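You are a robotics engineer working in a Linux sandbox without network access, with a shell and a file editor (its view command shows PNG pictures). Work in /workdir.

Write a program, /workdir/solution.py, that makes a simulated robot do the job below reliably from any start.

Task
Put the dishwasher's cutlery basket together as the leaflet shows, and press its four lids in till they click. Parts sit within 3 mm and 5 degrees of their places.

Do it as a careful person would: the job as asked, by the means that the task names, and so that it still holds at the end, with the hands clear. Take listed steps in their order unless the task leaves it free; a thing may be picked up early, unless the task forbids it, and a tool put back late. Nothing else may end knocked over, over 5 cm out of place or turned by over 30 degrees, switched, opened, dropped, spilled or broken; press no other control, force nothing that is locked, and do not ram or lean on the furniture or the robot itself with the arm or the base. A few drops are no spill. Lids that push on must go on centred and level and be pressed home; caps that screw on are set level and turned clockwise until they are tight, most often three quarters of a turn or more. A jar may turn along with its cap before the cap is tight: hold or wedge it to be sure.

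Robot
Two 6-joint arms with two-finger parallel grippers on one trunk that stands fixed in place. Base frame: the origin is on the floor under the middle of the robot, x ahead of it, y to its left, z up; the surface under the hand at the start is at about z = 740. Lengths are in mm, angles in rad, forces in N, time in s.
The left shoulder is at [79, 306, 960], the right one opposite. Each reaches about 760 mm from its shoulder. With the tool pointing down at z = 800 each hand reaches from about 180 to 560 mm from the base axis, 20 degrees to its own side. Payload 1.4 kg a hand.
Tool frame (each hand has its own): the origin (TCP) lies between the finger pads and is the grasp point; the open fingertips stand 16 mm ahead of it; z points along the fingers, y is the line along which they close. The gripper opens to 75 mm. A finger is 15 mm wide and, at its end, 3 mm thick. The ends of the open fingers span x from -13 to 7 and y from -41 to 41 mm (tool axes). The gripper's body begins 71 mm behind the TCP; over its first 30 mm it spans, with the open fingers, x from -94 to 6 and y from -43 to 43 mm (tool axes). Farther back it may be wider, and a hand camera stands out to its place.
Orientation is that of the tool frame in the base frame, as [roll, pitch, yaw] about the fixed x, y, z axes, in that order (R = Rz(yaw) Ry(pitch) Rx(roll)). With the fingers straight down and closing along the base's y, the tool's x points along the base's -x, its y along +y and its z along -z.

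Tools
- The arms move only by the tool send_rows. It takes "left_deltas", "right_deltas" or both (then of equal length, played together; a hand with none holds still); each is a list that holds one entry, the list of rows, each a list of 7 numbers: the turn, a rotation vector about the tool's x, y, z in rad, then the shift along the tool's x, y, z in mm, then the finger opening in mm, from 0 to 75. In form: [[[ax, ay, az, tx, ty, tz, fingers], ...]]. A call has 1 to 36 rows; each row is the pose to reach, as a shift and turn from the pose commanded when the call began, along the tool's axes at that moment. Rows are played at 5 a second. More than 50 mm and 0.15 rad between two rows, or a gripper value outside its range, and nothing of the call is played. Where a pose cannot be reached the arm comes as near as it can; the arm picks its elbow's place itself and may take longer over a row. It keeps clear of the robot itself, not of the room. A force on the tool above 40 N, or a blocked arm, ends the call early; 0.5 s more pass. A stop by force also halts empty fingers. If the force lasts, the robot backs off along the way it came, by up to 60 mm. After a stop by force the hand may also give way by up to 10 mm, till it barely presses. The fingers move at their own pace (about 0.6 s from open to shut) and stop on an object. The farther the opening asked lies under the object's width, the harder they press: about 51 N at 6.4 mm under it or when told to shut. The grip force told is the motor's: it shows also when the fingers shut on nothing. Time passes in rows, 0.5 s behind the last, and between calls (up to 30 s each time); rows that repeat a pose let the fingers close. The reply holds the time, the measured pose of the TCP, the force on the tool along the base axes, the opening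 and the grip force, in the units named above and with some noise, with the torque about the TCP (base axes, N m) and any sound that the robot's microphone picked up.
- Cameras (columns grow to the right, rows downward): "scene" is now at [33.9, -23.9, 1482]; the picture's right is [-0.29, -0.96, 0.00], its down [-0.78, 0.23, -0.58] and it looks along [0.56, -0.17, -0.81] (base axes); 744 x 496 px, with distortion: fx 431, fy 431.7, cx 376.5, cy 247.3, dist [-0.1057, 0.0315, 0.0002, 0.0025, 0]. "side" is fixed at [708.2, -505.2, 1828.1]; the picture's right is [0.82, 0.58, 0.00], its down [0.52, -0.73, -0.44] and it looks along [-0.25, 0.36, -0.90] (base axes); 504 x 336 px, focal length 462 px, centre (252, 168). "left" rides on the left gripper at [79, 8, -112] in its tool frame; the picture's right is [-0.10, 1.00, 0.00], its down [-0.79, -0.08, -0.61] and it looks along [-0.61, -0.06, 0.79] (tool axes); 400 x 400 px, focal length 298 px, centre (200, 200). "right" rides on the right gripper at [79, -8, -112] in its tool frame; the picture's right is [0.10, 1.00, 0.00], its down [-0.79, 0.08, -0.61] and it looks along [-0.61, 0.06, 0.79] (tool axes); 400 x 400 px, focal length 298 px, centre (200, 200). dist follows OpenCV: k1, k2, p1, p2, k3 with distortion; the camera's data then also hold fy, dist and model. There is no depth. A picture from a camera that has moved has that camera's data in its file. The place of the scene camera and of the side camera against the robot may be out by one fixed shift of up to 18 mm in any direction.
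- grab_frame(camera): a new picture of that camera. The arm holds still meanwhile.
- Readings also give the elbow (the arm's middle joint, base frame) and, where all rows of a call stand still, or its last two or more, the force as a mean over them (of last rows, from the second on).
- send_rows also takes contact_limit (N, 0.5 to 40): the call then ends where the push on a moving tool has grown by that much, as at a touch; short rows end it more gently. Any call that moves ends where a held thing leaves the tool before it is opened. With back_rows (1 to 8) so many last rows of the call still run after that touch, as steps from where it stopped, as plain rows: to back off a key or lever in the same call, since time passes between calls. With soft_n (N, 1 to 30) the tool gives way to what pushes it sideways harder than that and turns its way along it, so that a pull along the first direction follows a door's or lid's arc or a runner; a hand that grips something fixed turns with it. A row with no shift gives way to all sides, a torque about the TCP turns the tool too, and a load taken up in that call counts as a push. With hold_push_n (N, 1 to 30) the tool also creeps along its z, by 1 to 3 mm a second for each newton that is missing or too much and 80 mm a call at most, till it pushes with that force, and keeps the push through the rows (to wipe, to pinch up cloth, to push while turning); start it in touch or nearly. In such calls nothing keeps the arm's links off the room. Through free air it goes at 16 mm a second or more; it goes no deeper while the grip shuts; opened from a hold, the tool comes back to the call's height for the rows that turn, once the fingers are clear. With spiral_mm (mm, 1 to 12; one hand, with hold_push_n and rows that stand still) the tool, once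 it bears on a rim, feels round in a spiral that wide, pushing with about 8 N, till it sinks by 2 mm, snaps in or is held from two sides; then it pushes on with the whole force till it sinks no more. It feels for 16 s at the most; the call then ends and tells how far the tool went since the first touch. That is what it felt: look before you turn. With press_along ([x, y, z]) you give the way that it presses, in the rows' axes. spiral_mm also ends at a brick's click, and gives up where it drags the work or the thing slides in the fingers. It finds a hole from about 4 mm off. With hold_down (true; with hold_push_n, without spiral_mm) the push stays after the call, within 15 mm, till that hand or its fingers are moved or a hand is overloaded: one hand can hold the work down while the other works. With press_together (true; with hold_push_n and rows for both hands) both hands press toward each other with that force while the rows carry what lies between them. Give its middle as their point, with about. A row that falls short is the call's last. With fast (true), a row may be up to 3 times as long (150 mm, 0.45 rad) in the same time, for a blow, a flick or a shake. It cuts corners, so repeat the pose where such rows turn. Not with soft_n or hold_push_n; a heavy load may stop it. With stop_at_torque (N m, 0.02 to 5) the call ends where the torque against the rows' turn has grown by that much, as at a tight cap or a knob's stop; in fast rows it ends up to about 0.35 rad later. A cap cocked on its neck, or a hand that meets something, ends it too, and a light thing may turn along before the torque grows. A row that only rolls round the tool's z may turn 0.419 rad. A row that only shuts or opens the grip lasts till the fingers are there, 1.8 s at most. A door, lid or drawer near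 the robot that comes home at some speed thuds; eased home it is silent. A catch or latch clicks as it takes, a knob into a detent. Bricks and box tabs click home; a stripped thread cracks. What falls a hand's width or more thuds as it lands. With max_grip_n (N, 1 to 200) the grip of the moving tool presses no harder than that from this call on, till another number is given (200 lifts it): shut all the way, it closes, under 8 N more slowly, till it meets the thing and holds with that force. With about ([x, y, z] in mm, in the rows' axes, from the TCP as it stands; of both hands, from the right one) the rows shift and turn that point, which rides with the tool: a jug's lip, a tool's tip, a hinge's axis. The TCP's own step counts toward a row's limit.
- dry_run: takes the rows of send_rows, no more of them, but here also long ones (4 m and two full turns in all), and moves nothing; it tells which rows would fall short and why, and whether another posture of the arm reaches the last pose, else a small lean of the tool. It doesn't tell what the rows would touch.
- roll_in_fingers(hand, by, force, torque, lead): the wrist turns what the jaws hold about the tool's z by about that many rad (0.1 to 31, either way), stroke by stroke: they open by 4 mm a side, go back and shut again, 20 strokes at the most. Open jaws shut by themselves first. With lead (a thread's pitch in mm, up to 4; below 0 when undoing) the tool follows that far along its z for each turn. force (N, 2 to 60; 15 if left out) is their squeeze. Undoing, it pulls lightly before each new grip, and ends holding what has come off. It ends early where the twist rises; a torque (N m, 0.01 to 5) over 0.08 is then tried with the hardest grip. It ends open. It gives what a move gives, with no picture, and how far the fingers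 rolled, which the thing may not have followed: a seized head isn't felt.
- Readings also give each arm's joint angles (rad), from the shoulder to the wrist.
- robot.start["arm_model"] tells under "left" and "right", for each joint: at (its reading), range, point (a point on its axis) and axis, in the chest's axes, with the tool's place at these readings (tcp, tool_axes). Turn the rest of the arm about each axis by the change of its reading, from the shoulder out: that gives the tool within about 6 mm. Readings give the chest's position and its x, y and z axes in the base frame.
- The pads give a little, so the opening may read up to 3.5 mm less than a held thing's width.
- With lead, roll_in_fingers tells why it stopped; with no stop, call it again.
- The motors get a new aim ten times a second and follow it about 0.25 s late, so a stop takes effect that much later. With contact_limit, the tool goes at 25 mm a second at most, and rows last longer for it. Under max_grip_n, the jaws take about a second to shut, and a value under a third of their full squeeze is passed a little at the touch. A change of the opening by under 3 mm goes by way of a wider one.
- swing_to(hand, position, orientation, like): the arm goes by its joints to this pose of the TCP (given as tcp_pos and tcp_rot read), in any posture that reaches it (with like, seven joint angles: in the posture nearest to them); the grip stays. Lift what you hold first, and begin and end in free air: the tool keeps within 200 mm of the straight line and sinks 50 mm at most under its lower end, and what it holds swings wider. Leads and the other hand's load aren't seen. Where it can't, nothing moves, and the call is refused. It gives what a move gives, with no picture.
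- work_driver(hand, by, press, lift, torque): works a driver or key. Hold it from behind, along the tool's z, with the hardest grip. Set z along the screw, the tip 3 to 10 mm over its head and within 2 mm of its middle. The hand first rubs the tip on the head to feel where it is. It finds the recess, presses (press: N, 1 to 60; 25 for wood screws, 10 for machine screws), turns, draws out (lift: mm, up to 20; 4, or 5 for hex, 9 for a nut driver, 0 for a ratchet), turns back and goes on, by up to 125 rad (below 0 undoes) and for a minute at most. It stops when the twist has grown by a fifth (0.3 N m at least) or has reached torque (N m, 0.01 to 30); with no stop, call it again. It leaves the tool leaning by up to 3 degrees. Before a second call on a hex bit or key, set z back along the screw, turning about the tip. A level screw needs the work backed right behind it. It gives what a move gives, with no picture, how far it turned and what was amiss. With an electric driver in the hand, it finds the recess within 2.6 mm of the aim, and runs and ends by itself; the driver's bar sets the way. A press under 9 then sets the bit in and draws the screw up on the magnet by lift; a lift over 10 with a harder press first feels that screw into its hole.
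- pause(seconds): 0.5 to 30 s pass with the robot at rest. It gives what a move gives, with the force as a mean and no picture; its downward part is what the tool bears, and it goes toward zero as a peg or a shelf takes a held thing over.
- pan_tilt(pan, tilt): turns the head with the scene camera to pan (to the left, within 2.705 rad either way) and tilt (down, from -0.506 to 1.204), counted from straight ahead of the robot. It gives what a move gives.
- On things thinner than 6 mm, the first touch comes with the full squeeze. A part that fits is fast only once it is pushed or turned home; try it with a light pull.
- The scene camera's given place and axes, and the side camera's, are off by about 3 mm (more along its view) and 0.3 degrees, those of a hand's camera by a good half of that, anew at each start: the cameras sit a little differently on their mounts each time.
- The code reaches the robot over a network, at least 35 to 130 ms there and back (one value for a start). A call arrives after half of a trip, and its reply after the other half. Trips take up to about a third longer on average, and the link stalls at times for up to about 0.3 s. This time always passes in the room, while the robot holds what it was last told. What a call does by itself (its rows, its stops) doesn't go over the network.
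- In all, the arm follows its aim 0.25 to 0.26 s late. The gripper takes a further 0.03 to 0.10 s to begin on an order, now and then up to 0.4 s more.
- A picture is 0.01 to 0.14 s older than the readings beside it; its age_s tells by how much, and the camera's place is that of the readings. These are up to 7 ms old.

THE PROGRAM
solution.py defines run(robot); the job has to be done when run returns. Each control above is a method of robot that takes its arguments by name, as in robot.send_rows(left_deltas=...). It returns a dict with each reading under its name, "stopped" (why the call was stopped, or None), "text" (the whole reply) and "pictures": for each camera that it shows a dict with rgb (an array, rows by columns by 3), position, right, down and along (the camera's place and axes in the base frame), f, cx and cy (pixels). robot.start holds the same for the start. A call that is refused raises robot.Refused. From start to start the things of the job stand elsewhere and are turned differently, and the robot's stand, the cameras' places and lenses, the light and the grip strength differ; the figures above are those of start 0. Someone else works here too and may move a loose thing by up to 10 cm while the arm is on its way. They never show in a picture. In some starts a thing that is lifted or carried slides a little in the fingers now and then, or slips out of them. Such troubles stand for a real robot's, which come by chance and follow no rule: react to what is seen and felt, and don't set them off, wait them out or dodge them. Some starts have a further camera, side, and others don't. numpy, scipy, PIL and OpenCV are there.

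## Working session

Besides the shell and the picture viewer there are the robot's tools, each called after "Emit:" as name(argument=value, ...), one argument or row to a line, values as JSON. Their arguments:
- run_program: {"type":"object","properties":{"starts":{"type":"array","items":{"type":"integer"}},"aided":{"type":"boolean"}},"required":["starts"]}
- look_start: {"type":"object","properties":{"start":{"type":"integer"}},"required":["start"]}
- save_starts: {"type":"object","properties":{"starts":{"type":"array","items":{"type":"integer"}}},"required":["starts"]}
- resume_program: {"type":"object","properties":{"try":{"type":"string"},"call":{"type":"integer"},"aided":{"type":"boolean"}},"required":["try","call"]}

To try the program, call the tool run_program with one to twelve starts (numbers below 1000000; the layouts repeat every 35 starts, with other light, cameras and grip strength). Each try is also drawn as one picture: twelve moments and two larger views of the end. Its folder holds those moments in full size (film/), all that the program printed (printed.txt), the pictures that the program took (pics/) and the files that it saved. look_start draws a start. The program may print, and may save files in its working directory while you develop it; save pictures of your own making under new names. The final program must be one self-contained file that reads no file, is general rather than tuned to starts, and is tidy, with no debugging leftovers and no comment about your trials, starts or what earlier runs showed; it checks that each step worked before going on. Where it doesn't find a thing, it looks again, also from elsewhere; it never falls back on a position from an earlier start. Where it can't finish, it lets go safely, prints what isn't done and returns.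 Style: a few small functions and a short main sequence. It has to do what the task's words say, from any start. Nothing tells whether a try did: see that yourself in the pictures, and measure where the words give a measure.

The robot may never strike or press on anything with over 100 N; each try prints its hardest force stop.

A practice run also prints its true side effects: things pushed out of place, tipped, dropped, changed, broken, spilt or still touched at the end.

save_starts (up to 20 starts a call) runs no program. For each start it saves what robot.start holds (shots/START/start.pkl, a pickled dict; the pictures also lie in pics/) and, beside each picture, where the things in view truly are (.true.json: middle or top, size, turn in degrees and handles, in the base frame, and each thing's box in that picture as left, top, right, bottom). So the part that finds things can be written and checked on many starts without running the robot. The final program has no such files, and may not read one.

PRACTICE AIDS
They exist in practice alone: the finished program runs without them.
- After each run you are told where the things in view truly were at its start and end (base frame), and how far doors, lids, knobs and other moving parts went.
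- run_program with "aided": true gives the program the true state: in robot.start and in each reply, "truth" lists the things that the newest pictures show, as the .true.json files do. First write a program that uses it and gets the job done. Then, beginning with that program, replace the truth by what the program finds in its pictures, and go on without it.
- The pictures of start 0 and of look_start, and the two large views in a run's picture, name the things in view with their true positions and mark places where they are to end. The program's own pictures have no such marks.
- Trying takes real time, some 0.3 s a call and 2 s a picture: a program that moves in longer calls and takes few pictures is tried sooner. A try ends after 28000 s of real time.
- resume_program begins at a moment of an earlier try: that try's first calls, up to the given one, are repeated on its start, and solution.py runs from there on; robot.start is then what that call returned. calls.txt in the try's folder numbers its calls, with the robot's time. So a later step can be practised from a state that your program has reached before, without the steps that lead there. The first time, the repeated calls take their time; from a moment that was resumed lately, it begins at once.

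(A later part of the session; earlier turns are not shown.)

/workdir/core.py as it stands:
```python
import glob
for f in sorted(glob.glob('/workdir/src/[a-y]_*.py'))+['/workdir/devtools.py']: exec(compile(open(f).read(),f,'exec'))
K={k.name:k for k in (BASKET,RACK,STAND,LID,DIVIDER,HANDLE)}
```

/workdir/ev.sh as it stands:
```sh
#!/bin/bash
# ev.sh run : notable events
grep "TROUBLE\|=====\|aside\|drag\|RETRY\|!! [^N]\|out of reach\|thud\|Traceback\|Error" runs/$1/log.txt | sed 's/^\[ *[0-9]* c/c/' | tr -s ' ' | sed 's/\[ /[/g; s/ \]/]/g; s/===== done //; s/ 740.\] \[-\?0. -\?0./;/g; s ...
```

Emit:
run_program(
  starts=[1027,1028,1029,1030,1031,1032,1033,1034,1035,1036,1037,1038],
)

```text
start 1027: the program ran to its end; ended at 507 s after 315 calls; force stops 0; side effects: none; picture: runs/037_start1027/film.png
truly, at the start (base frame, mm): dishwasher cutlery basket middle [526.0, -115.0, 787.0], turned -94.0 degrees; basket divider middle [454.0, 109.0, 787.0], turned 1.0 degrees; basket divider middle [455.0, 69.0, 787.0], turned 1.0 degrees; basket divider middle [455.0, 29.0, 787.0], turned 1.0 degrees; basket handle middle [469.0, -289.0, 813.0], turned 6.0 degrees; slotted basket lid middle [333.0, 177.0, 751.0], turned -47.0 degrees; slotted basket lid middle [273.0, 31.0, 751.0], turned 134.0 degrees; slotted basket lid middle [289.0, -100.0, 751.0], turned 37.0 degrees; slotted basket lid middle [321.0, -201.0, 751.0], turned 178.0 degrees; gear cover middle [278.0, 501.0, 752.0], turned -90.0 degrees; toothed window arm middle [274.0, 330.0, 746.0], turned -88.0 degrees; bronze foot bearing middle [375.0, 456.0, 746.0], turned -90.0 degrees; toothed window arm middle [358.0, 330.0, 746.0], turned -93.0 degrees; thumb nut middle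 [375.0, 516.0, 747.0], turned -90.0 degrees; handle stand middle [469.0, -289.0, 751.0], turned 6.0 degrees; spacer ring middle [450.0, 311.0, 744.0], turned -90.0 degrees
truly, at the end (base frame, mm): dishwasher cutlery basket middle [503.0, -128.0, 787.0], turned -88.0 degrees; basket divider middle [505.0, -177.0, 785.0], turned 2.0 degrees; basket divider middle [503.0, -128.0, 785.0], turned 2.0 degrees; basket divider middle [501.0, -79.0, 785.0], turned 2.0 degrees; basket handle middle [503.0, -128.0, 811.0], turned 92.0 degrees; slotted basket lid middle [478.0, -180.0, 838.0], turned -89.0 degrees; slotted basket lid middle [474.0, -77.0, 838.0], turned -88.0 degrees; slotted basket lid middle [528.0, -75.0, 838.0], turned -88.0 degrees; slotted basket lid middle [531.0, -178.0, 838.0], turned 92.0 degrees; toothed window arm middle [274.0, 330.0, 746.0], turned -88.0 degrees; gear cover middle [278.0, 501.0, 752.0], turned -90.0 degrees; toothed window arm middle [358.0, 330.0, 746.0], turned -93.0 degrees; bronze foot bearing middle [375.0, 456.0, 746.0], turned -90.0 degrees; thumb nut middle [375.0, 516.0, 747.0], turned -90.0 degrees; spacer ring middle [450.0, 311.0, 744.0], turned -90.0 degrees; bamboo linen tray middle [450.0, -505.0, 762.0], turned -90.0 degrees
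the basket is put together
508 s

start 1028: the program ran to its end; ended at 492 s after 258 calls; force stops 0; side effects: none; picture: runs/037_start1028/film.png
truly, at the start (base frame, mm): dishwasher cutlery basket middle [469.0, 32.0, 787.0], turned 179.0 degrees; basket divider middle [449.0, 292.0, 787.0], turned 5.0 degrees; basket divider middle [453.0, 252.0, 787.0], turned 5.0 degrees; basket divider middle [456.0, 212.0, 787.0], turned 5.0 degrees; basket handle middle [478.0, -86.0, 813.0], turned -8.0 degrees; slotted basket lid middle [318.0, 280.0, 751.0], turned -74.0 degrees; slotted basket lid middle [286.0, 120.0, 751.0], turned 75.0 degrees; slotted basket lid middle [275.0, -42.0, 751.0], turned -81.0 degrees; slotted basket lid middle [341.0, -198.0, 751.0], turned 168.0 degrees; divider stand middle [453.0, 252.0, 751.0], turned 5.0 degrees; handle stand middle [478.0, -86.0, 751.0], turned -8.0 degrees; spacer ring middle [450.0, 353.0, 744.0], turned -90.0 degrees; track shoe middle [510.0, 353.0, 746.0], turned -90.0 degrees; spacer ring middle [450.0, 411.0, 744.0], turned -90.0 degrees; toothed window arm middle [274.0, 430.0, 746.0], turned -88.0 degrees; toothed window arm middle [358.0, 430.0, 746.0], turned -93.0 degrees
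truly, at the end (base frame, mm): dishwasher cutlery basket middle [435.0, 65.0, 787.0], turned 180.0 degrees; basket divider middle [449.0, 294.0, 787.0], turned 5.0 degrees; basket divider middle [435.0, 65.0, 785.0], turned -90.0 degrees; basket divider middle [485.0, 64.0, 785.0], turned -90.0 degrees; basket handle middle [478.0, -86.0, 813.0], turned -8.0 degrees; slotted basket lid middle [318.0, 280.0, 751.0], turned -74.0 degrees; slotted basket lid middle [286.0, 120.0, 751.0], turned 75.0 degrees; slotted basket lid middle [275.0, -42.0, 751.0], turned -81.0 degrees; slotted basket lid middle [341.0, -198.0, 751.0], turned 168.0 degrees; toothed window arm middle [274.0, 430.0, 746.0], turned -88.0 degrees; toothed window arm middle [358.0, 430.0, 746.0], turned -93.0 degrees; gear cover middle [278.0, 601.0, 752.0], turned -90.0 degrees; spacer ring middle [450.0, 411.0, 744.0], turned -90.0 degrees; bronze foot bearing middle [375.0, 556.0, 746.0], turned -90.0 degrees; spacer ring middle [450.0, 353.0, 744.0], turned -90.0 degrees; bamboo linen tray middle [450.0, -405.0, 762.0], turned -90.0 degrees
trouble: the rack is not where it was
trouble: the rack is not where it was
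trouble: the rack is not where it was
trouble: the rack is not where it was
trouble: the rack is not where it was
trouble: the rack is not where it was
trouble: the rack is out of reach
trouble: the rack is not where it was
trouble: the rack is not where it was
not put in: divider, handle, lid, lid, lid, lid
448 s

start 1029: the program ran to its end; ended at 516 s after 311 calls; force stops 0; side effects: none; picture: runs/037_start1029/film.png
truly, at the start (base frame, mm): dishwasher cutlery basket middle [509.0, -99.0, 787.0], turned -2.0 degrees; basket divider middle [517.0, 250.0, 787.0], turned 5.0 degrees; basket divider middle [520.0, 210.0, 787.0], turned 5.0 degrees; basket divider middle [523.0, 170.0, 787.0], turned 5.0 degrees; basket handle middle [467.0, -199.0, 813.0], turned -2.0 degrees; slotted basket lid middle [385.0, 227.0, 751.0], turned -151.0 degrees; slotted basket lid middle [356.0, 55.0, 751.0], turned 50.0 degrees; slotted basket lid middle [301.0, -115.0, 751.0], turned 88.0 degrees; slotted basket lid middle [523.0, 62.0, 751.0], turned -177.0 degrees; gear cover middle [328.0, 551.0, 752.0], turned -90.0 degrees; toothed window arm middle [323.0, 380.0, 746.0], turned -88.0 degrees; toothed window arm middle [407.0, 380.0, 746.0], turned -93.0 degrees; bronze foot bearing middle [425.0, 506.0, 746.0], turned -90.0 degrees; handle stand middle [467.0, -199.0, 751.0], turned -2.0 degrees; thumb nut middle [425.0, 566.0, 747.0], turned -90.0 degrees; spacer ring middle [500.0, 361.0, 744.0], turned -90.0 degrees
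truly, at the end (base frame, mm): dishwasher cutlery basket middle [398.0, -70.0, 787.0], turned -1.0 degrees; basket divider middle [348.0, -69.0, 785.0], turned -91.0 degrees; basket divider middle [398.0, -70.0, 785.0], turned -91.0 degrees; basket divider middle [447.0, -71.0, 785.0], turned -91.0 degrees; basket handle middle [397.0, -70.0, 811.0], turned -1.0 degrees; slotted basket lid middle [346.0, -42.0, 838.0], turned 179.0 degrees; slotted basket lid middle [346.0, -96.0, 838.0], turned 0.0 degrees; slotted basket lid middle [449.0, -97.0, 838.0], turned 179.0 degrees; slotted basket lid middle [449.0, -44.0, 838.0], turned 179.0 degrees; toothed window arm middle [323.0, 380.0, 746.0], turned -88.0 degrees; toothed window arm middle [407.0, 380.0, 746.0], turned -93.0 degrees; gear cover middle [328.0, 551.0, 752.0], turned -90.0 degrees; bronze foot bearing middle [425.0, 506.0, 746.0], turned -90.0 degrees; thumb nut middle [425.0, 566.0, 747.0], turned -90.0 degrees; spacer ring middle [500.0, 361.0, 744.0], turned -90.0 degrees; bamboo linen tray middle [500.0, -455.0, 762.0], turned -90.0 degrees
the basket is put together
543 s

start 1030: the program ran to its end; ended at 517 s after 313 calls; force stops 0; side effects: none; picture: runs/037_start1030/film.png
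truly, at the start (base frame, mm): dishwasher cutlery basket middle [525.0, -52.0, 787.0], turned 68.0 degrees; basket divider middle [494.0, 234.0, 787.0], turned 23.0 degrees; basket divider middle [509.0, 197.0, 787.0], turned 23.0 degrees; basket divider middle [524.0, 160.0, 787.0], turned 23.0 degrees; basket handle middle [394.0, -233.0, 813.0], turned 15.0 degrees; slotted basket lid middle [332.0, 210.0, 751.0], turned 150.0 degrees; slotted basket lid middle [357.0, 92.0, 751.0], turned 122.0 degrees; slotted basket lid middle [341.0, -38.0, 751.0], turned -59.0 degrees; slotted basket lid middle [242.0, -156.0, 751.0], turned 98.0 degrees; toothed window arm middle [273.0, 380.0, 746.0], turned -88.0 degrees; gear cover middle [278.0, 551.0, 752.0], turned -90.0 degrees; toothed window arm middle [357.0, 380.0, 746.0], turned -93.0 degrees; bronze foot bearing middle [375.0, 506.0, 746.0], turned -90.0 degrees; handle stand middle [394.0, -233.0, 751.0], turned 15.0 degrees; thumb nut middle [375.0, 566.0, 747.0], turned -90.0 degrees; spacer ring middle [450.0, 361.0, 744.0], turned -90.0 degrees
truly, at the end (base frame, mm): dishwasher cutlery basket middle [462.0, -21.0, 787.0], turned 76.0 degrees; basket divider middle [475.0, 27.0, 785.0], turned -14.0 degrees; basket divider middle [462.0, -20.0, 785.0], turned -14.0 degrees; basket divider middle [450.0, -69.0, 785.0], turned -14.0 degrees; basket handle middle [462.0, -21.0, 811.0], turned 76.0 degrees; slotted basket lid middle [501.0, 23.0, 838.0], turned 76.0 degrees; slotted basket lid middle [475.0, -77.0, 838.0], turned 76.0 degrees; slotted basket lid middle [449.0, 36.0, 838.0], turned -104.0 degrees; slotted basket lid middle [424.0, -64.0, 838.0], turned -105.0 degrees; toothed window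 arm middle [273.0, 380.0, 746.0], turned -88.0 degrees; toothed window arm middle [357.0, 380.0, 746.0], turned -93.0 degrees; gear cover middle [278.0, 551.0, 752.0], turned -90.0 degrees; bronze foot bearing middle [375.0, 506.0, 746.0], turned -90.0 degrees; spacer ring middle [450.0, 361.0, 744.0], turned -90.0 degrees; thumb nut middle [375.0, 566.0, 747.0], turned -90.0 degrees; bamboo linen tray middle [450.0, -455.0, 762.0], turned -90.0 degrees
the basket is put together
495 s

start 1031: the program ran to its end; ended at 500 s after 301 calls; force stops 0; side effects: none; picture: runs/037_start1031/film.png
truly, at the start (base frame, mm): dishwasher cutlery basket middle [481.0, 3.0, 787.0], turned -104.0 degrees; basket divider middle [470.0, 283.0, 787.0], turned 1.0 degrees; basket divider middle [470.0, 243.0, 787.0], turned 1.0 degrees; basket divider middle [471.0, 203.0, 787.0], turned 1.0 degrees; basket handle middle [469.0, -193.0, 813.0], turned 12.0 degrees; slotted basket lid middle [265.0, 289.0, 751.0], turned 127.0 degrees; slotted basket lid middle [324.0, 160.0, 751.0], turned -75.0 degrees; slotted basket lid middle [272.0, 12.0, 751.0], turned 133.0 degrees; slotted basket lid middle [310.0, -100.0, 751.0], turned 155.0 degrees; handle stand middle [469.0, -193.0, 751.0], turned 12.0 degrees; divider stand middle [470.0, 243.0, 751.0], turned 1.0 degrees; spacer ring middle [450.0, 353.0, 744.0], turned -90.0 degrees; bamboo linen tray middle [450.0, -405.0, 762.0], turned -90.0 degrees; toothed window arm middle [273.0, 430.0, 746.0], turned -88.0 degrees; toothed window arm middle [357.0, 430.0, 746.0], turned -93.0 degrees; track shoe middle [510.0, 353.0, 746.0], turned -90.0 degrees
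truly, at the end (base frame, mm): dishwasher cutlery basket middle [474.0, 5.0, 787.0], turned -104.0 degrees; basket divider middle [485.0, 52.0, 785.0], turned -14.0 degrees; basket divider middle [474.0, 5.0, 785.0], turned -14.0 degrees; basket divider middle [462.0, -43.0, 785.0], turned -14.0 degrees; basket handle middle [474.0, 5.0, 811.0], turned 76.0 degrees; slotted basket lid middle [488.0, -52.0, 838.0], turned -103.0 degrees; slotted basket lid middle [512.0, 48.0, 838.0], turned -103.0 degrees; slotted basket lid middle [460.0, 61.0, 838.0], turned -104.0 degrees; slotted basket lid middle [436.0, -39.0, 838.0], turned -104.0 degrees; toothed window arm middle [273.0, 430.0, 746.0], turned -88.0 degrees; toothed window arm middle [357.0, 430.0, 746.0], turned -93.0 degrees; bamboo linen tray middle [450.0, -405.0, 762.0], turned -90.0 degrees; gear cover middle [278.0, 601.0, 752.0], turned -90.0 degrees; bronze foot bearing middle [375.0, 556.0, 746.0], turned -90.0 degrees; spacer ring middle [450.0, 411.0, 744.0], turned -90.0 degrees; spacer ring middle [450.0, 353.0, 744.0], turned -90.0 degrees
the basket is put together
492 s

start 1032: the program ran to its end; ended at 1413 s after 797 calls; force stops 0; side effects: none; picture: runs/037_start1032/film.png
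truly, at the start (base frame, mm): dishwasher cutlery basket middle [422.0, 94.0, 787.0], turned -117.0 degrees; basket divider middle [476.0, 340.0, 787.0], turned 0.0 degrees; basket divider middle [476.0, 300.0, 787.0], turned 0.0 degrees; basket divider middle [476.0, 260.0, 787.0], turned 0.0 degrees; basket handle middle [537.0, -143.0, 813.0], turned -17.0 degrees; slotted basket lid middle [262.0, 243.0, 751.0], turned 107.0 degrees; slotted basket lid middle [356.0, 274.0, 751.0], turned -79.0 degrees; slotted basket lid middle [255.0, 53.0, 751.0], turned 19.0 degrees; slotted basket lid middle [323.0, -91.0, 751.0], turned 83.0 degrees; toothed window arm middle [274.0, 480.0, 746.0], turned -88.0 degrees; toothed window arm middle [358.0, 480.0, 746.0], turned -93.0 degrees; gear cover middle [278.0, 651.0, 752.0], turned -90.0 degrees; bronze foot bearing middle [375.0, 606.0, 746.0], turned -90.0 degrees; thumb nut middle [375.0, 666.0, 747.0], turned -90.0 degrees; spacer ring middle [450.0, 461.0, 744.0], turned -90.0 degrees; spacer ring middle [450.0, 403.0, 744.0], turned -90.0 degrees
truly, at the end (base frame, mm): dishwasher cutlery basket middle [421.0, 101.0, 787.0], turned -117.0 degrees; basket divider middle [484.0, 341.0, 787.0], turned 1.0 degrees; basket divider middle [422.0, 101.0, 785.0], turned -27.0 degrees; basket divider middle [477.0, 261.0, 787.0], turned 1.0 degrees; basket handle middle [537.0, -143.0, 813.0], turned -17.0 degrees; slotted basket lid middle [262.0, 243.0, 751.0], turned 107.0 degrees; slotted basket lid middle [356.0, 274.0, 751.0], turned -79.0 degrees; slotted basket lid middle [255.0, 53.0, 751.0], turned 19.0 degrees; slotted basket lid middle [323.0, -91.0, 751.0], turned 83.0 degrees; toothed window arm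 middle [274.0, 480.0, 746.0], turned -88.0 degrees; toothed window arm middle [358.0, 480.0, 746.0], turned -93.0 degrees; bamboo linen tray middle [450.0, -355.0, 762.0], turned -90.0 degrees; spacer ring middle [450.0, 403.0, 744.0], turned -90.0 degrees; spacer ring middle [450.0, 461.0, 744.0], turned -90.0 degrees; divider stand middle [477.0, 301.0, 751.0], turned 1.0 degrees; bronze foot bearing middle [375.0, 606.0, 746.0], turned -90.0 degrees
trouble: the divider does not go back into its slot
not put in: divider, divider, handle, lid, lid, lid, lid
1435 s

start 1033: the program ran to its end; ended at 511 s after 308 calls; force stops 0; side effects: none; picture: runs/037_start1033/film.png
truly, at the start (base frame, mm): dishwasher cutlery basket middle [491.0, -78.0, 787.0], turned 163.0 degrees; basket divider middle [489.0, 192.0, 787.0], turned -9.0 degrees; basket divider middle [483.0, 153.0, 787.0], turned -9.0 degrees; basket divider middle [476.0, 113.0, 787.0], turned -9.0 degrees; basket handle middle [405.0, -265.0, 813.0], turned 0.0 degrees; slotted basket lid middle [352.0, 168.0, 751.0], turned 159.0 degrees; slotted basket lid middle [263.0, -69.0, 751.0], turned -122.0 degrees; slotted basket lid middle [267.0, 58.0, 751.0], turned 103.0 degrees; slotted basket lid middle [314.0, -199.0, 751.0], turned -178.0 degrees; gear cover middle [278.0, 501.0, 752.0], turned -90.0 degrees; toothed window arm middle [274.0, 330.0, 746.0], turned -88.0 degrees; handle stand middle [405.0, -265.0, 751.0], turned 0.0 degrees; bronze foot bearing middle [375.0, 456.0, 746.0], turned -90.0 degrees; toothed window arm middle [358.0, 330.0, 746.0], turned -93.0 degrees; thumb nut middle [375.0, 516.0, 747.0], turned -90.0 degrees; spacer ring middle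 [450.0, 311.0, 744.0], turned -90.0 degrees
truly, at the end (base frame, mm): dishwasher cutlery basket middle [427.0, -11.0, 787.0], turned -178.0 degrees; basket divider middle [378.0, -12.0, 785.0], turned -89.0 degrees; basket divider middle [427.0, -11.0, 785.0], turned -89.0 degrees; basket divider middle [476.0, -10.0, 785.0], turned -89.0 degrees; basket handle middle [427.0, -11.0, 811.0], turned 2.0 degrees; slotted basket lid middle [478.0, 17.0, 838.0], turned -179.0 degrees; slotted basket lid middle [375.0, 14.0, 838.0], turned -179.0 degrees; slotted basket lid middle [376.0, -39.0, 838.0], turned -178.0 degrees; slotted basket lid middle [479.0, -36.0, 838.0], turned -179.0 degrees; gear cover middle [278.0, 501.0, 752.0], turned -90.0 degrees; toothed window arm middle [274.0, 330.0, 746.0], turned -88.0 degrees; toothed window arm middle [358.0, 330.0, 746.0], turned -93.0 degrees; bronze foot bearing middle [375.0, 456.0, 746.0], turned -90.0 degrees; thumb nut middle [375.0, 516.0, 747.0], turned -90.0 degrees; handle stand middle [405.0, -265.0, 751.0], turned 0.0 degrees; bamboo linen tray middle [450.0, -505.0, 762.0], turned -90.0 degrees
the basket is put together
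501 s

start 1034: the program ran to its end; ended at 503 s after 292 calls; force stops 0; side effects: none; picture: runs/037_start1034/film.png
truly, at the start (base frame, mm): dishwasher cutlery basket middle [417.0, -144.0, 787.0], turned -178.0 degrees; basket divider middle [461.0, 181.0, 787.0], turned 28.0 degrees; basket divider middle [480.0, 146.0, 787.0], turned 28.0 degrees; basket divider middle [499.0, 111.0, 787.0], turned 28.0 degrees; basket handle middle [405.0, -282.0, 813.0], turned -6.0 degrees; slotted basket lid middle [326.0, 154.0, 751.0], turned -4.0 degrees; slotted basket lid middle [277.0, -5.0, 751.0], turned -128.0 degrees; slotted basket lid middle [240.0, -160.0, 751.0], turned 59.0 degrees; slotted basket lid middle [228.0, -269.0, 751.0], turned 18.0 degrees; toothed window arm middle [308.0, 330.0, 746.0], turned -93.0 degrees; bronze foot bearing middle [325.0, 456.0, 746.0], turned -90.0 degrees; handle stand middle [405.0, -282.0, 751.0], turned -6.0 degrees; toothed window arm middle [224.0, 330.0, 746.0], turned -88.0 degrees; gear cover middle [228.0, 501.0, 752.0], turned -90.0 degrees; thumb nut middle [325.0, 516.0, 747.0], turned -90.0 degrees; spacer ring middle [400.0, 311.0, 744.0], turned -90.0 degrees
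truly, at the end (base frame, mm): dishwasher cutlery basket middle [398.0, -95.0, 787.0], turned -165.0 degrees; basket divider middle [351.0, -107.0, 785.0], turned -75.0 degrees; basket divider middle [398.0, -95.0, 785.0], turned -75.0 degrees; basket divider middle [445.0, -81.0, 785.0], turned -75.0 degrees; basket handle middle [398.0, -95.0, 811.0], turned 15.0 degrees; slotted basket lid middle [454.0, -107.0, 838.0], turned 15.0 degrees; slotted basket lid middle [440.0, -55.0, 838.0], turned -164.0 degrees; slotted basket lid middle [355.0, -134.0, 838.0], turned 15.0 degrees; slotted basket lid middle [341.0, -83.0, 838.0], turned -165.0 degrees; toothed window arm middle [224.0, 330.0, 746.0], turned -88.0 degrees; gear cover middle [228.0, 501.0, 752.0], turned -90.0 degrees; toothed window arm middle [308.0, 330.0, 746.0], turned -93.0 degrees; bronze foot bearing middle [325.0, 456.0, 746.0], turned -90.0 degrees; thumb nut middle [325.0, 516.0, 747.0], turned -90.0 degrees; bamboo linen tray middle [400.0, -505.0, 762.0], turned -90.0 degrees; handle stand middle [405.0, -282.0, 751.0], turned -6.0 degrees
the basket is put together
492 s

start 1035: the program ran to its end; ended at 551 s after 329 calls; force stops 0; side effects: none; picture: runs/037_start1035/film.png
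truly, at the start (base frame, mm): dishwasher cutlery basket middle [500.0, -83.0, 787.0], turned -43.0 degrees; basket divider middle [563.0, 188.0, 787.0], turned -9.0 degrees; basket divider middle [557.0, 148.0, 787.0], turned -9.0 degrees; basket divider middle [551.0, 109.0, 787.0], turned -9.0 degrees; basket handle middle [523.0, -280.0, 813.0], turned 6.0 degrees; slotted basket lid middle [433.0, 171.0, 751.0], turned -19.0 degrees; slotted basket lid middle [315.0, 90.0, 751.0], turned 2.0 degrees; slotted basket lid middle [311.0, -63.0, 751.0], turned 178.0 degrees; slotted basket lid middle [335.0, -200.0, 751.0], turned -74.0 degrees; gear cover middle [328.0, 501.0, 752.0], turned -90.0 degrees; toothed window arm middle [324.0, 330.0, 746.0], turned -88.0 degrees; bronze foot bearing middle [425.0, 456.0, 746.0], turned -90.0 degrees; toothed window arm middle [408.0, 330.0, 746.0], turned -93.0 degrees; thumb nut middle [425.0, 516.0, 747.0], turned -90.0 degrees; handle stand middle [523.0, -280.0, 751.0], turned 6.0 degrees; spacer ring middle [500.0, 311.0, 744.0], turned -90.0 degrees
truly, at the end (base frame, mm): dishwasher cutlery basket middle [453.0, -73.0, 787.0], turned -104.0 degrees; basket divider middle [441.0, -121.0, 785.0], turned -14.0 degrees; basket divider middle [464.0, -26.0, 785.0], turned -14.0 degrees; basket divider middle [452.0, -73.0, 785.0], turned -14.0 degrees; basket handle middle [452.0, -73.0, 811.0], turned 76.0 degrees; slotted basket lid middle [439.0, -17.0, 838.0], turned -104.0 degrees; slotted basket lid middle [491.0, -29.0, 838.0], turned -103.0 degrees; slotted basket lid middle [466.0, -130.0, 838.0], turned 77.0 degrees; slotted basket lid middle [414.0, -117.0, 838.0], turned 77.0 degrees; toothed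 window arm middle [324.0, 330.0, 746.0], turned -88.0 degrees; gear cover middle [328.0, 501.0, 752.0], turned -90.0 degrees; toothed window arm middle [408.0, 330.0, 746.0], turned -93.0 degrees; bronze foot bearing middle [425.0, 456.0, 746.0], turned -90.0 degrees; thumb nut middle [425.0, 516.0, 747.0], turned -90.0 degrees; bamboo linen tray middle [500.0, -505.0, 762.0], turned -90.0 degrees; spacer ring middle [500.0, 311.0, 744.0], turned -90.0 degrees
trouble: the basket was not found
the basket is put together
518 s

start 1036: the program ran to its end; ended at 576 s after 352 calls; force stops 0; side effects: none; picture: runs/037_start1036/film.png
truly, at the start (base frame, mm): dishwasher cutlery basket middle [557.0, 46.0, 787.0], turned -10.0 degrees; basket divider middle [507.0, 277.0, 787.0], turned 6.0 degrees; basket divider middle [511.0, 237.0, 787.0], turned 6.0 degrees; basket divider middle [515.0, 197.0, 787.0], turned 6.0 degrees; basket handle middle [564.0, -149.0, 813.0], turned 1.0 degrees; slotted basket lid middle [336.0, 189.0, 751.0], turned -71.0 degrees; slotted basket lid middle [381.0, 72.0, 751.0], turned 4.0 degrees; slotted basket lid middle [337.0, -23.0, 751.0], turned 171.0 degrees; slotted basket lid middle [368.0, -168.0, 751.0], turned 130.0 degrees; toothed window arm middle [323.0, 430.0, 746.0], turned -88.0 degrees; gear cover middle [328.0, 601.0, 752.0], turned -90.0 degrees; toothed window arm middle [407.0, 430.0, 746.0], turned -93.0 degrees; bronze foot bearing middle [425.0, 556.0, 746.0], turned -90.0 degrees; thumb nut middle [425.0, 616.0, 747.0], turned -90.0 degrees; spacer ring middle [500.0, 411.0, 744.0], turned -90.0 degrees; handle stand middle [564.0, -149.0, 751.0], turned 1.0 degrees
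truly, at the end (base frame, mm): dishwasher cutlery basket middle [478.0, 52.0, 787.0], turned 31.0 degrees; basket divider middle [435.0, 27.0, 785.0], turned -59.0 degrees; basket divider middle [478.0, 52.0, 785.0], turned -59.0 degrees; basket divider middle [521.0, 77.0, 785.0], turned -59.0 degrees; basket handle middle [478.0, 53.0, 811.0], turned 31.0 degrees; slotted basket lid middle [536.0, 55.0, 838.0], turned -149.0 degrees; slotted basket lid middle [509.0, 101.0, 838.0], turned -149.0 degrees; slotted basket lid middle [447.0, 3.0, 838.0], turned -149.0 degrees; slotted basket lid middle [420.0, 49.0, 838.0], turned -150.0 degrees; toothed window arm middle [323.0, 430.0, 746.0], turned -88.0 degrees; toothed window arm middle [407.0, 430.0, 746.0], turned -93.0 degrees; gear cover middle [328.0, 601.0, 752.0], turned -90.0 degrees; bronze foot bearing middle [425.0, 556.0, 746.0], turned -90.0 degrees; spacer ring middle [500.0, 411.0, 744.0], turned -90.0 degrees; spacer ring middle [500.0, 353.0, 744.0], turned -90.0 degrees; bamboo linen tray middle [500.0, -405.0, 762.0], turned -90.0 degrees
the basket is put together
539 s

start 1037: the program ran to its end; ended at 520 s after 316 calls; force stops 0; side effects: none; picture: runs/037_start1037/film.png
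truly, at the start (base frame, mm): dishwasher cutlery basket middle [444.0, 65.0, 787.0], turned -88.0 degrees; basket divider middle [376.0, 337.0, 787.0], turned 13.0 degrees; basket divider middle [384.0, 298.0, 787.0], turned 13.0 degrees; basket divider middle [393.0, 259.0, 787.0], turned 13.0 degrees; basket handle middle [410.0, -96.0, 813.0], turned 15.0 degrees; slotted basket lid middle [213.0, 196.0, 751.0], turned 97.0 degrees; slotted basket lid middle [316.0, 138.0, 751.0], turned 55.0 degrees; slotted basket lid middle [270.0, 8.0, 751.0], turned 142.0 degrees; slotted basket lid middle [233.0, -134.0, 751.0], turned -104.0 degrees; handle stand middle [410.0, -96.0, 751.0], turned 15.0 degrees; divider stand middle [384.0, 298.0, 751.0], turned 13.0 degrees; spacer ring middle [400.0, 403.0, 744.0], turned -90.0 degrees; track shoe middle [460.0, 403.0, 746.0], turned -90.0 degrees; leaflet middle [632.0, 46.0, 873.0], turned -91.0 degrees; bamboo linen tray middle [400.0, -355.0, 762.0], turned -90.0 degrees; spacer ring middle [400.0, 461.0, 744.0], turned -90.0 degrees
truly, at the end (base frame, mm): dishwasher cutlery basket middle [439.0, 61.0, 787.0], turned -87.0 degrees; basket divider middle [437.0, 110.0, 785.0], turned 3.0 degrees; basket divider middle [439.0, 61.0, 785.0], turned 3.0 degrees; basket divider middle [442.0, 13.0, 785.0], turned 3.0 degrees; basket handle middle [439.0, 61.0, 811.0], turned 93.0 degrees; slotted basket lid middle [464.0, 114.0, 838.0], turned 92.0 degrees; slotted basket lid middle [415.0, 9.0, 838.0], turned 93.0 degrees; slotted basket lid middle [468.0, 11.0, 838.0], turned -87.0 degrees; slotted basket lid middle [410.0, 112.0, 838.0], turned -88.0 degrees; toothed window arm middle [223.0, 480.0, 746.0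], turned -88.0 degrees; toothed window arm middle [307.0, 480.0, 746.0], turned -93.0 degrees; spacer ring middle [400.0, 403.0, 744.0], turned -90.0 degrees; divider stand middle [384.0, 298.0, 751.0], turned 13.0 degrees; bamboo linen tray middle [400.0, -355.0, 762.0], turned -90.0 degrees; spacer ring middle [400.0, 461.0, 744.0], turned -90.0 degrees; track shoe middle [460.0, 403.0, 746.0], turned -90.0 degrees
the basket is put together
516 s

start 1038: the program ran to its end; ended at 502 s after 323 calls; force stops 0; side effects: none; picture: runs/037_start1038/film.png
truly, at the start (base frame, mm): dishwasher cutlery basket middle [533.0, -107.0, 787.0], turned 177.0 degrees; basket divider middle [545.0, 137.0, 787.0], turned -3.0 degrees; basket divider middle [542.0, 97.0, 787.0], turned -3.0 degrees; basket divider middle [540.0, 57.0, 787.0], turned -3.0 degrees; basket handle middle [503.0, -284.0, 813.0], turned -3.0 degrees; slotted basket lid middle [402.0, 89.0, 751.0], turned 152.0 degrees; slotted basket lid middle [344.0, -25.0, 751.0], turned -146.0 degrees; slotted basket lid middle [335.0, -152.0, 751.0], turned 82.0 degrees; slotted basket lid middle [316.0, -318.0, 751.0], turned 75.0 degrees; gear cover middle [328.0, 451.0, 752.0], turned -90.0 degrees; toothed window arm middle [324.0, 280.0, 746.0], turned -88.0 degrees; bronze foot bearing middle [425.0, 406.0, 746.0], turned -90.0 degrees; thumb nut middle [425.0, 466.0, 747.0], turned -90.0 degrees; handle stand middle [503.0, -284.0, 751.0], turned -3.0 degrees; toothed window arm middle [408.0, 280.0, 746.0], turned -93.0 degrees; gear top plate middle [328.0, 651.0, 748.0], turned -92.0 degrees
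truly, at the end (base frame, mm): dishwasher cutlery basket middle [439.0, -85.0, 787.0], turned -119.0 degrees; basket divider middle [463.0, -42.0, 785.0], turned -28.0 degrees; basket divider middle [440.0, -85.0, 785.0], turned -29.0 degrees; basket divider middle [416.0, -128.0, 785.0], turned -29.0 degrees; basket handle middle [439.0, -85.0, 811.0], turned 61.0 degrees; slotted basket lid middle [488.0, -53.0, 838.0], turned 60.0 degrees; slotted basket lid middle [441.0, -27.0, 838.0], turned -119.0 degrees; slotted basket lid middle [391.0, -117.0, 838.0], turned -119.0 degrees; slotted basket lid middle [438.0, -143.0, 838.0], turned 61.0 degrees; gear cover middle [328.0, 451.0, 752.0], turned -90.0 degrees; toothed window arm middle [324.0, 280.0, 746.0], turned -88.0 degrees; toothed window arm middle [408.0, 280.0, 746.0], turned -93.0 degrees; gear top plate middle [328.0, 651.0, 748.0], turned -92.0 degrees; handle stand middle [503.0, -284.0, 751.0], turned -4.0 degrees; spacer ring middle [500.0, 261.0, 744.0], turned -90.0 degrees; bamboo linen tray middle [500.0, -555.0, 762.0], turned -90.0 degrees
the basket is put together
482 s
```

```bash
cd /workdir && cat tl.sh sv.py; ./ev.sh 037_start1028; grep -n "rack\|TROUBLE\|found" runs/037_start1028/log.txt | cut -c1-150 | head -70
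```

```text
#!/bin/bash
# tl.sh run from to : compact log between call numbers
awk -v a=$2 -v b=$3 '{if(match($0,/c[0-9]+\]/)){c=substr($0,RSTART+1,RLENGTH-2)+0} if(c>=a&&c<=b)print}' runs/$1/log.txt | sed 's/^\[ *[0-9]* c/c/' | tr -s ' ' | sed 's/\[ /[/g; s/ \]/]/g; s/Thing //; s/innov //; s/advance push/p/' | awk '{k=$1 $3 $4 $5 $7; if($2~/^see/ && k==last) next; last=k; print}' | cut -c1-${4:-130}
# sv.py run n1 n2 ... [k=..] overlay of saved fits
from core import *
import sys,types
def load(run,n):
    d=pickle.load(open(f'/workdir/runs/{run}/s{int(n):03d}.pkl','rb'))
    v=View(dict(rgb=d['rgb'],f=d['focal'],cx=d['centre'][0]+.5,cy=d['centre'][1]+.5),types.SimpleNamespace(q=0,mount=d['mount'],width=d['width']))
    return d,v,shape_of(K[d['kind']],d['filled']),[(shape_of(K[n],f),T) for n,f,T in d['others']]
if __name__=='__main__':
    run=sys.argv[1];ims=[]
    for n in sys.argv[2:]:
        raw=n.endswith('r');d,v,sh,oth=load(run,n.rstrip('r'))
        im=draw(v,[] if raw else [(sh,d['pose'])],k=1.6,others=oth);im=np.ascontiguousarray(im);cv2.putText(im,n,(5,15),0,.5,(255,0,0));ims.append(im)
    while len(ims)%2: ims.append(ims[0]*0)
    save('v/sv.png',np.vstack([np.hstack(ims[i:i+2]) for i in range(0,len(ims),2)]))
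c18] drag right [461.9 38.; 0.] -> [430. 65.; -0.] lids 0 ease [0.21]|c67] divider 2|c110] divider 1|c111] !! None ["left : row 1 (row 1: the arm can't take that pose from this posture; short|c120] T rack is not where it was|c138] T rack is not where it was|c156] T rack is not where it was|c174] T rack is not where it was|c192] T rack is not where it was|c210] T rack is not where it was|c220] T rack is out of reach|c238] T rack is not where it was|c256] T rack is not where it was|
11:[   9 c9] found lid [313.2 281.  740. ] [  0.   -0.  -74.1] 12 0.52
17:[  10 c9] found lid [280.2 121.7 740. ] [-0.  -0.  75.1] 9 0.48
29:[  11 c9] found lid [267.2 -42.3 740. ] [ -0.   -0.  -82.4] 9 0.43
41:[  22 c18] found lid [ 333.5 -199.7  740. ] [ -0.    0.  -13.2] 10 0.55
61:[  45 c18] found basket [467.   32.4 740. ] [-0.  -0.  -1.3] 43 0.25
65:[  49 c18]   see#50 left Thing rack s 15.6 q 0.6 innov [-0.05  0.04 -0.19  6.46  0.84 -4.54]
66:[  49 c18]   see#51 right Thing rack s 19.7 q 0.41 innov [-0.    0.02 -0.45  6.14 -0.43 -0.4 ]
67:[  50 c18]   see#52 left Thing rack s 13.1 q 0.35 innov [-0.22  0.09  5.19 18.54 -0.24 -2.92]
68:[  50 c18]   see#53 right Thing rack s 4.3 q 0.09 innov [-0.02 -0.14  3.69  5.85 -2.48 -0.62]
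69:[  51 c18]   see#54 left Thing rack s 9.2 q 0.34 innov [ 0.01  0.05 -0.22  4.68  0.78 -2.58]
70:[  51 c18]   see#55 right Thing rack s 7.2 q 0.18 innov [ 0.11  0.02 -0.14  6.13 -0.88 -0.15]
71:[  52 c18]   see#56 right Thing rack s 5.3 q 0.15 innov [-0.   -0.12 -1.75  1.22  7.69  0.4 ]
72:[  53 c18]   see#57 left Thing rack s 2.4 q 0.07 innov [ 0.04 -0.01 -1.21 -5.98 10.04  0.15]
73:[  53 c18]   see#58 right Thing rack s 4.4 q 0.11 innov [ 0.16  0.02 -3.63 -5.56  1.87  2.02]
74:[  54 c18]   see#59 left Thing rack s 1.8 q 0.07 innov [ 0.01 -0.    0.88  8.08 -8.3   0.06]
75:[  54 c18]   see#60 right Thing rack s 5.1 q 0.24 innov [ -0.09   0.28   1.06 -15.41  -1.01  -2.42]
76:[  55 c18]   see#61 left Thing rack s 1.0 q 0.04 innov [-0.01 -0.04  0.22  4.8  -1.02  0.24]
77:[  55 c18]   see#62 right Thing rack s 3.2 q 0.08 innov [ 0.07 -0.16 -1.85 10.37  4.46  1.69]
78:[  56 c18]   see#63 left Thing rack s 2.1 q 0.07 innov [ 0.05 -0.04  0.29  8.34 -9.6   0.42]
79:[  56 c18]   see#64 right Thing rack s 4.6 q 0.13 innov [ 0.02 -0.01  0.04  7.78  5.92 -0.04]
80:[  57 c18]   see#65 left Thing rack s 2.2 q 0.06 innov [  0.     0.06  -0.66  -2.1  -10.33  -0.68]
81:[  57 c18] found rack [439.  261.4 740. ] [-0.   0.   5.8] 16 0.6
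82:[  57 c18]   see#66 left Thing rack s 16.4 q 0.63 innov [ 0.03  0.04  0.02  2.35 -0.47 -3.3 ]
83:[  58 c18]   see#67 left Thing rack s 25.4 q 0.75 innov [ 0.03  0.09 -0.32  2.17 -1.76 -1.89]
84:[  58 c18]   see#68 left Thing rack s 22.9 q 0.57 innov [0.09 0.03 0.01 0.3  1.65 0.09]
85:[  58 c18]   see#69 right Thing rack s 4.6 q 0.31 innov [-0.24  0.16  0.14 -1.49 -0.55 -4.3 ]
86:[  59 c18]   see#70 right Thing rack s 8.1 q 0.26 innov [-0.22  0.15  0.12 -0.97 -0.8  -2.78]
87:[  59 c18]   see#71 right Thing rack s 19.7 q 0.41 innov [ 0.    0.03  0.04 -0.23  0.12 -0.12]
102:[  69 c18] found stand [472.9 -78.2 740. ] [ 0.   0.  -7.1] 27 0.47
117:[ 108 c36]   see#93 left Thing rack s 52.2 q 0.47 innov [ 0.37  0.62  0.05 -1.1  -2.63 -2.66]
118:[ 110 c38]   see#94 left Thing rack s 69.6 q 0.49 innov [ 0.33  0.12 -0.03 -0.75 -0.81  0.13]
119:[ 112 c41] grasp rack miss [-0.11  0.11 -0.12 -0.06  0.62 -0.37] after [-0.05  0.11 -0.12 -0.13  0.42 -0.33] width 2.1
145:[ 167 c72]   see#100 left Thing rack s 53.8 q 0.73 innov [ 0.52  0.31 -0.44 -1.24 -0.41 -1.83]
146:[ 168 c75]   see#101 left Thing rack s 59.1 q 0.71 innov [ 0.21  0.01 -0.25 -0.21 -0.74  0.58]
147:[ 171 c78] grasp rack miss [ 0.08  0.03  0.14 -0.41 -0.01  0.48] after [-0.08  0.03 -0.13  0.06 -0.47  0.52] width 2.2
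183:[ 235 c115]   see#109 left Thing rack s 45.0 q 0.85 innov [ 0.34  0.05 -0.08  0.06  0.23 -1.43]
184:[ 238 c119]   see#110 left Thing rack s 39.5 q 0.72 innov [ 0.36 -0.04 -0.18 -0.27 -1.4  -0.75]
185:[ 240 c120] TROUBLE the rack is not where it was
200:[ 258 c130]   see#120 left Thing rack s 21.4 q 0.99 innov [-0.18 -0.18  5.21  3.97 -1.11  0.47]
201:[ 258 c130]   see#121 right Thing rack s 23.6 q 0.87 innov [ 0.    0.    5.68  2.86  0.86 -0.76]
202:[ 258 c130] found rack [445.  256.2 740. ] [-0.  -0.   5.3] 21 0.99
203:[ 258 c130]   see#122 left Thing rack s 21.6 q 1.0 innov [ 0.  0. -0.  0.  0.  0.]
204:[ 258 c130]   see#123 right Thing rack s 23.3 q 0.85 innov [-0.01 -0.04  0.27 -0.87  1.44 -0.28]
208:[ 264 c133]   see#124 left Thing rack s 48.0 q 0.9 innov [-0.05 -0.26  0.04 -0.66 -0.91  1.14]
209:[ 266 c137]   see#125 left Thing rack s 52.1 q 0.94 innov [-0.15 -0.25 -0.02 -0.02 -0.61  1.14]
210:[ 267 c138] TROUBLE the rack is not where it was
225:[ 285 c148]   see#135 left Thing rack s 20.8 q 0.99 innov [-0.14 -0.11 -0.69  8.01  0.59  0.42]
226:[ 285 c148]   see#136 right Thing rack s 23.8 q 0.87 innov [-0.01 -0.   -0.06  6.88  1.79 -0.37]
227:[ 285 c148] found rack [445.5 256.  740. ] [-0.  -0.   5.3] 21 0.99
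228:[ 285 c148]   see#137 left Thing rack s 21.0 q 1.0 innov [-0.04 -0.02 -0.01 -0.01 -0.01  0.06]
229:[ 285 c148]   see#138 right Thing rack s 23.6 q 0.86 innov [-0.02 -0.02  0.24 -0.81  1.03 -0.49]
233:[ 290 c151]   see#139 left Thing rack s 50.7 q 0.96 innov [-0.11 -0.06 -0.1  -1.33 -0.16  0.25]
234:[ 293 c155]   see#140 left Thing rack s 53.6 q 0.95 innov [-0.22 -0.19 -0.04  0.11 -0.45  0.89]
235:[ 294 c156] TROUBLE the rack is not where it was
251:[ 308 c166]   see#151 left Thing rack s 19.7 q 0.98 innov [-0.1  -0.   -0.69 -4.23 -1.27 -0.08]
252:[ 308 c166]   see#152 right Thing rack s 24.0 q 0.87 innov [-0.    0.03 -0.12 -6.23 -0.1  -1.09]
253:[ 308 c166] found rack [443.7 257.1 740. ] [-0.   0.   5.9] 24 0.87
254:[ 308 c166]   see#153 left Thing rack s 20.1 q 0.99 innov [-0.1  -0.17 -0.34  1.94 -0.41  0.79]
255:[ 308 c166]   see#154 right Thing rack s 24.1 q 0.87 innov [-0.    0.02  0.09 -0.15  0.55 -0.83]
259:[ 314 c169]   see#155 left Thing rack s 52.3 q 0.97 innov [-0.11  0.07 -0.28 -0.51 -0.48 -0.84]
260:[ 317 c173]   see#156 left Thing rack s 53.0 q 0.94 innov [-0.01 -0.13 -0.08  0.18 -0.01  0.33]
261:[ 318 c174] TROUBLE the rack is not where it was
276:[ 336 c184]   see#166 left Thing rack s 20.8 q 0.99 innov [-0.14 -0.11 -0.56  4.45  1.1   0.5 ]
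277:[ 336 c184]   see#167 right Thing rack s 24.0 q 0.89 innov [ 0.01  0.03 -0.19  1.9   3.05 -0.86]
278:[ 336 c184] found rack [443.2 258.  740. ] [-0.   0.   5.8] 24 0.89
279:[ 336 c184]   see#168 left Thing rack s 20.7 q 0.98 innov [-0.15 -0.25 -0.25  2.46 -1.34  1.29]
280:[ 336 c184]   see#169 right Thing rack s 23.9 q 0.89 innov [ 0.04  0.03  0.09 -0.2   0.52 -0.52]
284:[ 343 c187]   see#170 left Thing rack s 53.3 q 0.96 innov [-0.15  0.14 -0.27 -0.6  -0.23 -1.46]
285:[ 345 c191]   see#171 left Thing rack s 58.4 q 0.98 innov [-0.14 -0.17 -0.07 -0.07 -0.46  0.26]
286:[ 346 c192] TROUBLE the rack is not where it was
```

```bash
cd /workdir && ./ev.sh 037_start1032 | cut -c1-1500; ./ev.sh 037_start1035 | cut -c1-600
```

```text
c51] divider 0|c75] RETRY|c87] RETRY|c99] RETRY|c150] RETRY|c208] T divider does not go back into its slot|c260] RETRY|c272] RETRY|c284] RETRY|c296] RETRY|c330] RETRY|c344] RETRY|c356] RETRY|c370] RETRY|c415] RETRY|c429] RETRY|c442] RETRY|c455] RETRY|c500] RETRY|c514] RETRY|c529] RETRY|c542] RETRY|c580] RETRY|c593] RETRY|c607] RETRY|c620] RETRY|c661] RETRY|c674] RETRY|c686] RETRY|c699] RETRY|c736] RETRY|c751] RETRY|c765] RETRY|c780] RETRY|
c36] T basket was not found|c54] drag left [482.2 -80.8; -42.8] -> [445. -70.; -105.] lids 0 ease [0.2]|c98] divider 2|c133] divider 1|c166] divider 0|c201] handle 3|c226] lid 7|c252] lid 5|c279] lid 4|c296] aside [308.2 -218.; -30.] [308.6 -217.4 740.6] [-0.1 -0.1 -29.9]|c325] lid 6|
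```

```bash
cd /workdir && ./tl.sh 037_start1028 108 121 330; ./tl.sh 037_start1028 130 139 200 | tail -5; grep -n "^11[5-9]\|^120" runs/037_start1028/calls.txt | cut -c1-300
```

```text
c108] p 1.6 short 0.1 err [-0.37 -0.38 -0.04 1.82 -0.81 -0.26] z 13.3
c109] p 1.6 short 2.4 err [-0.26 -0.38 -0.11 2.38 -0.72 2.02] z 9.4
c110] p 2.3 short 5.8 err [-0.28 -1.01 -0.1 2.67 -0.38 4.84] z 8.2
c110] ===== done divider 1
c111] !! None ["left hand out of reach, approached as far as the arm can: row 1 (row 1: the arm can't take that pose from this posture; short by 0.0 mm and 0.052 rad)"]
c113] see#108 left basket s 132.4 q 0.34 [0.03 -0.11 0.66 -2.32 0.62 2.03]
c113] plan left divider 2 [419.8 293.8 818.] [179.9 5. -174.3] room 0.8
c113] travel left [419.8 293.8 918.] [179.9 5. -174.3] spare 0.0
c115] see#109 left rack s 45.0 q 0.85 [0.34 0.05 -0.08 0.06 0.23 -1.43]
c119] see#110 left rack s 39.5 q 0.72 [0.36 -0.04 -0.18 -0.27 -1.4 -0.75]
c120] TROUBLE the rack is not where it was
c121] travel left [318.1 262.4 975.1] [180. 10. 173.3] spare 43.2
c131] travel left [419.5 294.9 917.8] [-180. 10. -174.6] spare 37.7
c133] see#124 left rack s 48.0 q 0.9 [-0.05 -0.26 0.04 -0.66 -0.91 1.14]
c137] see#125 left rack s 52.1 q 0.94 [-0.15 -0.25 -0.02 -0.02 -0.61 1.14]
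c138] TROUBLE the rack is not where it was
c139] travel left [318.6 263.3 975.1] [-180. 10. 173.5] spare 43.6
115:115 212.4 s grab_frame
116:116 213.8 s send_rows
117:117 214.8 s send_rows
118:118 215.8 s send_rows
119:119 216.0 s grab_frame
120:120 218.1 s send_rows
```

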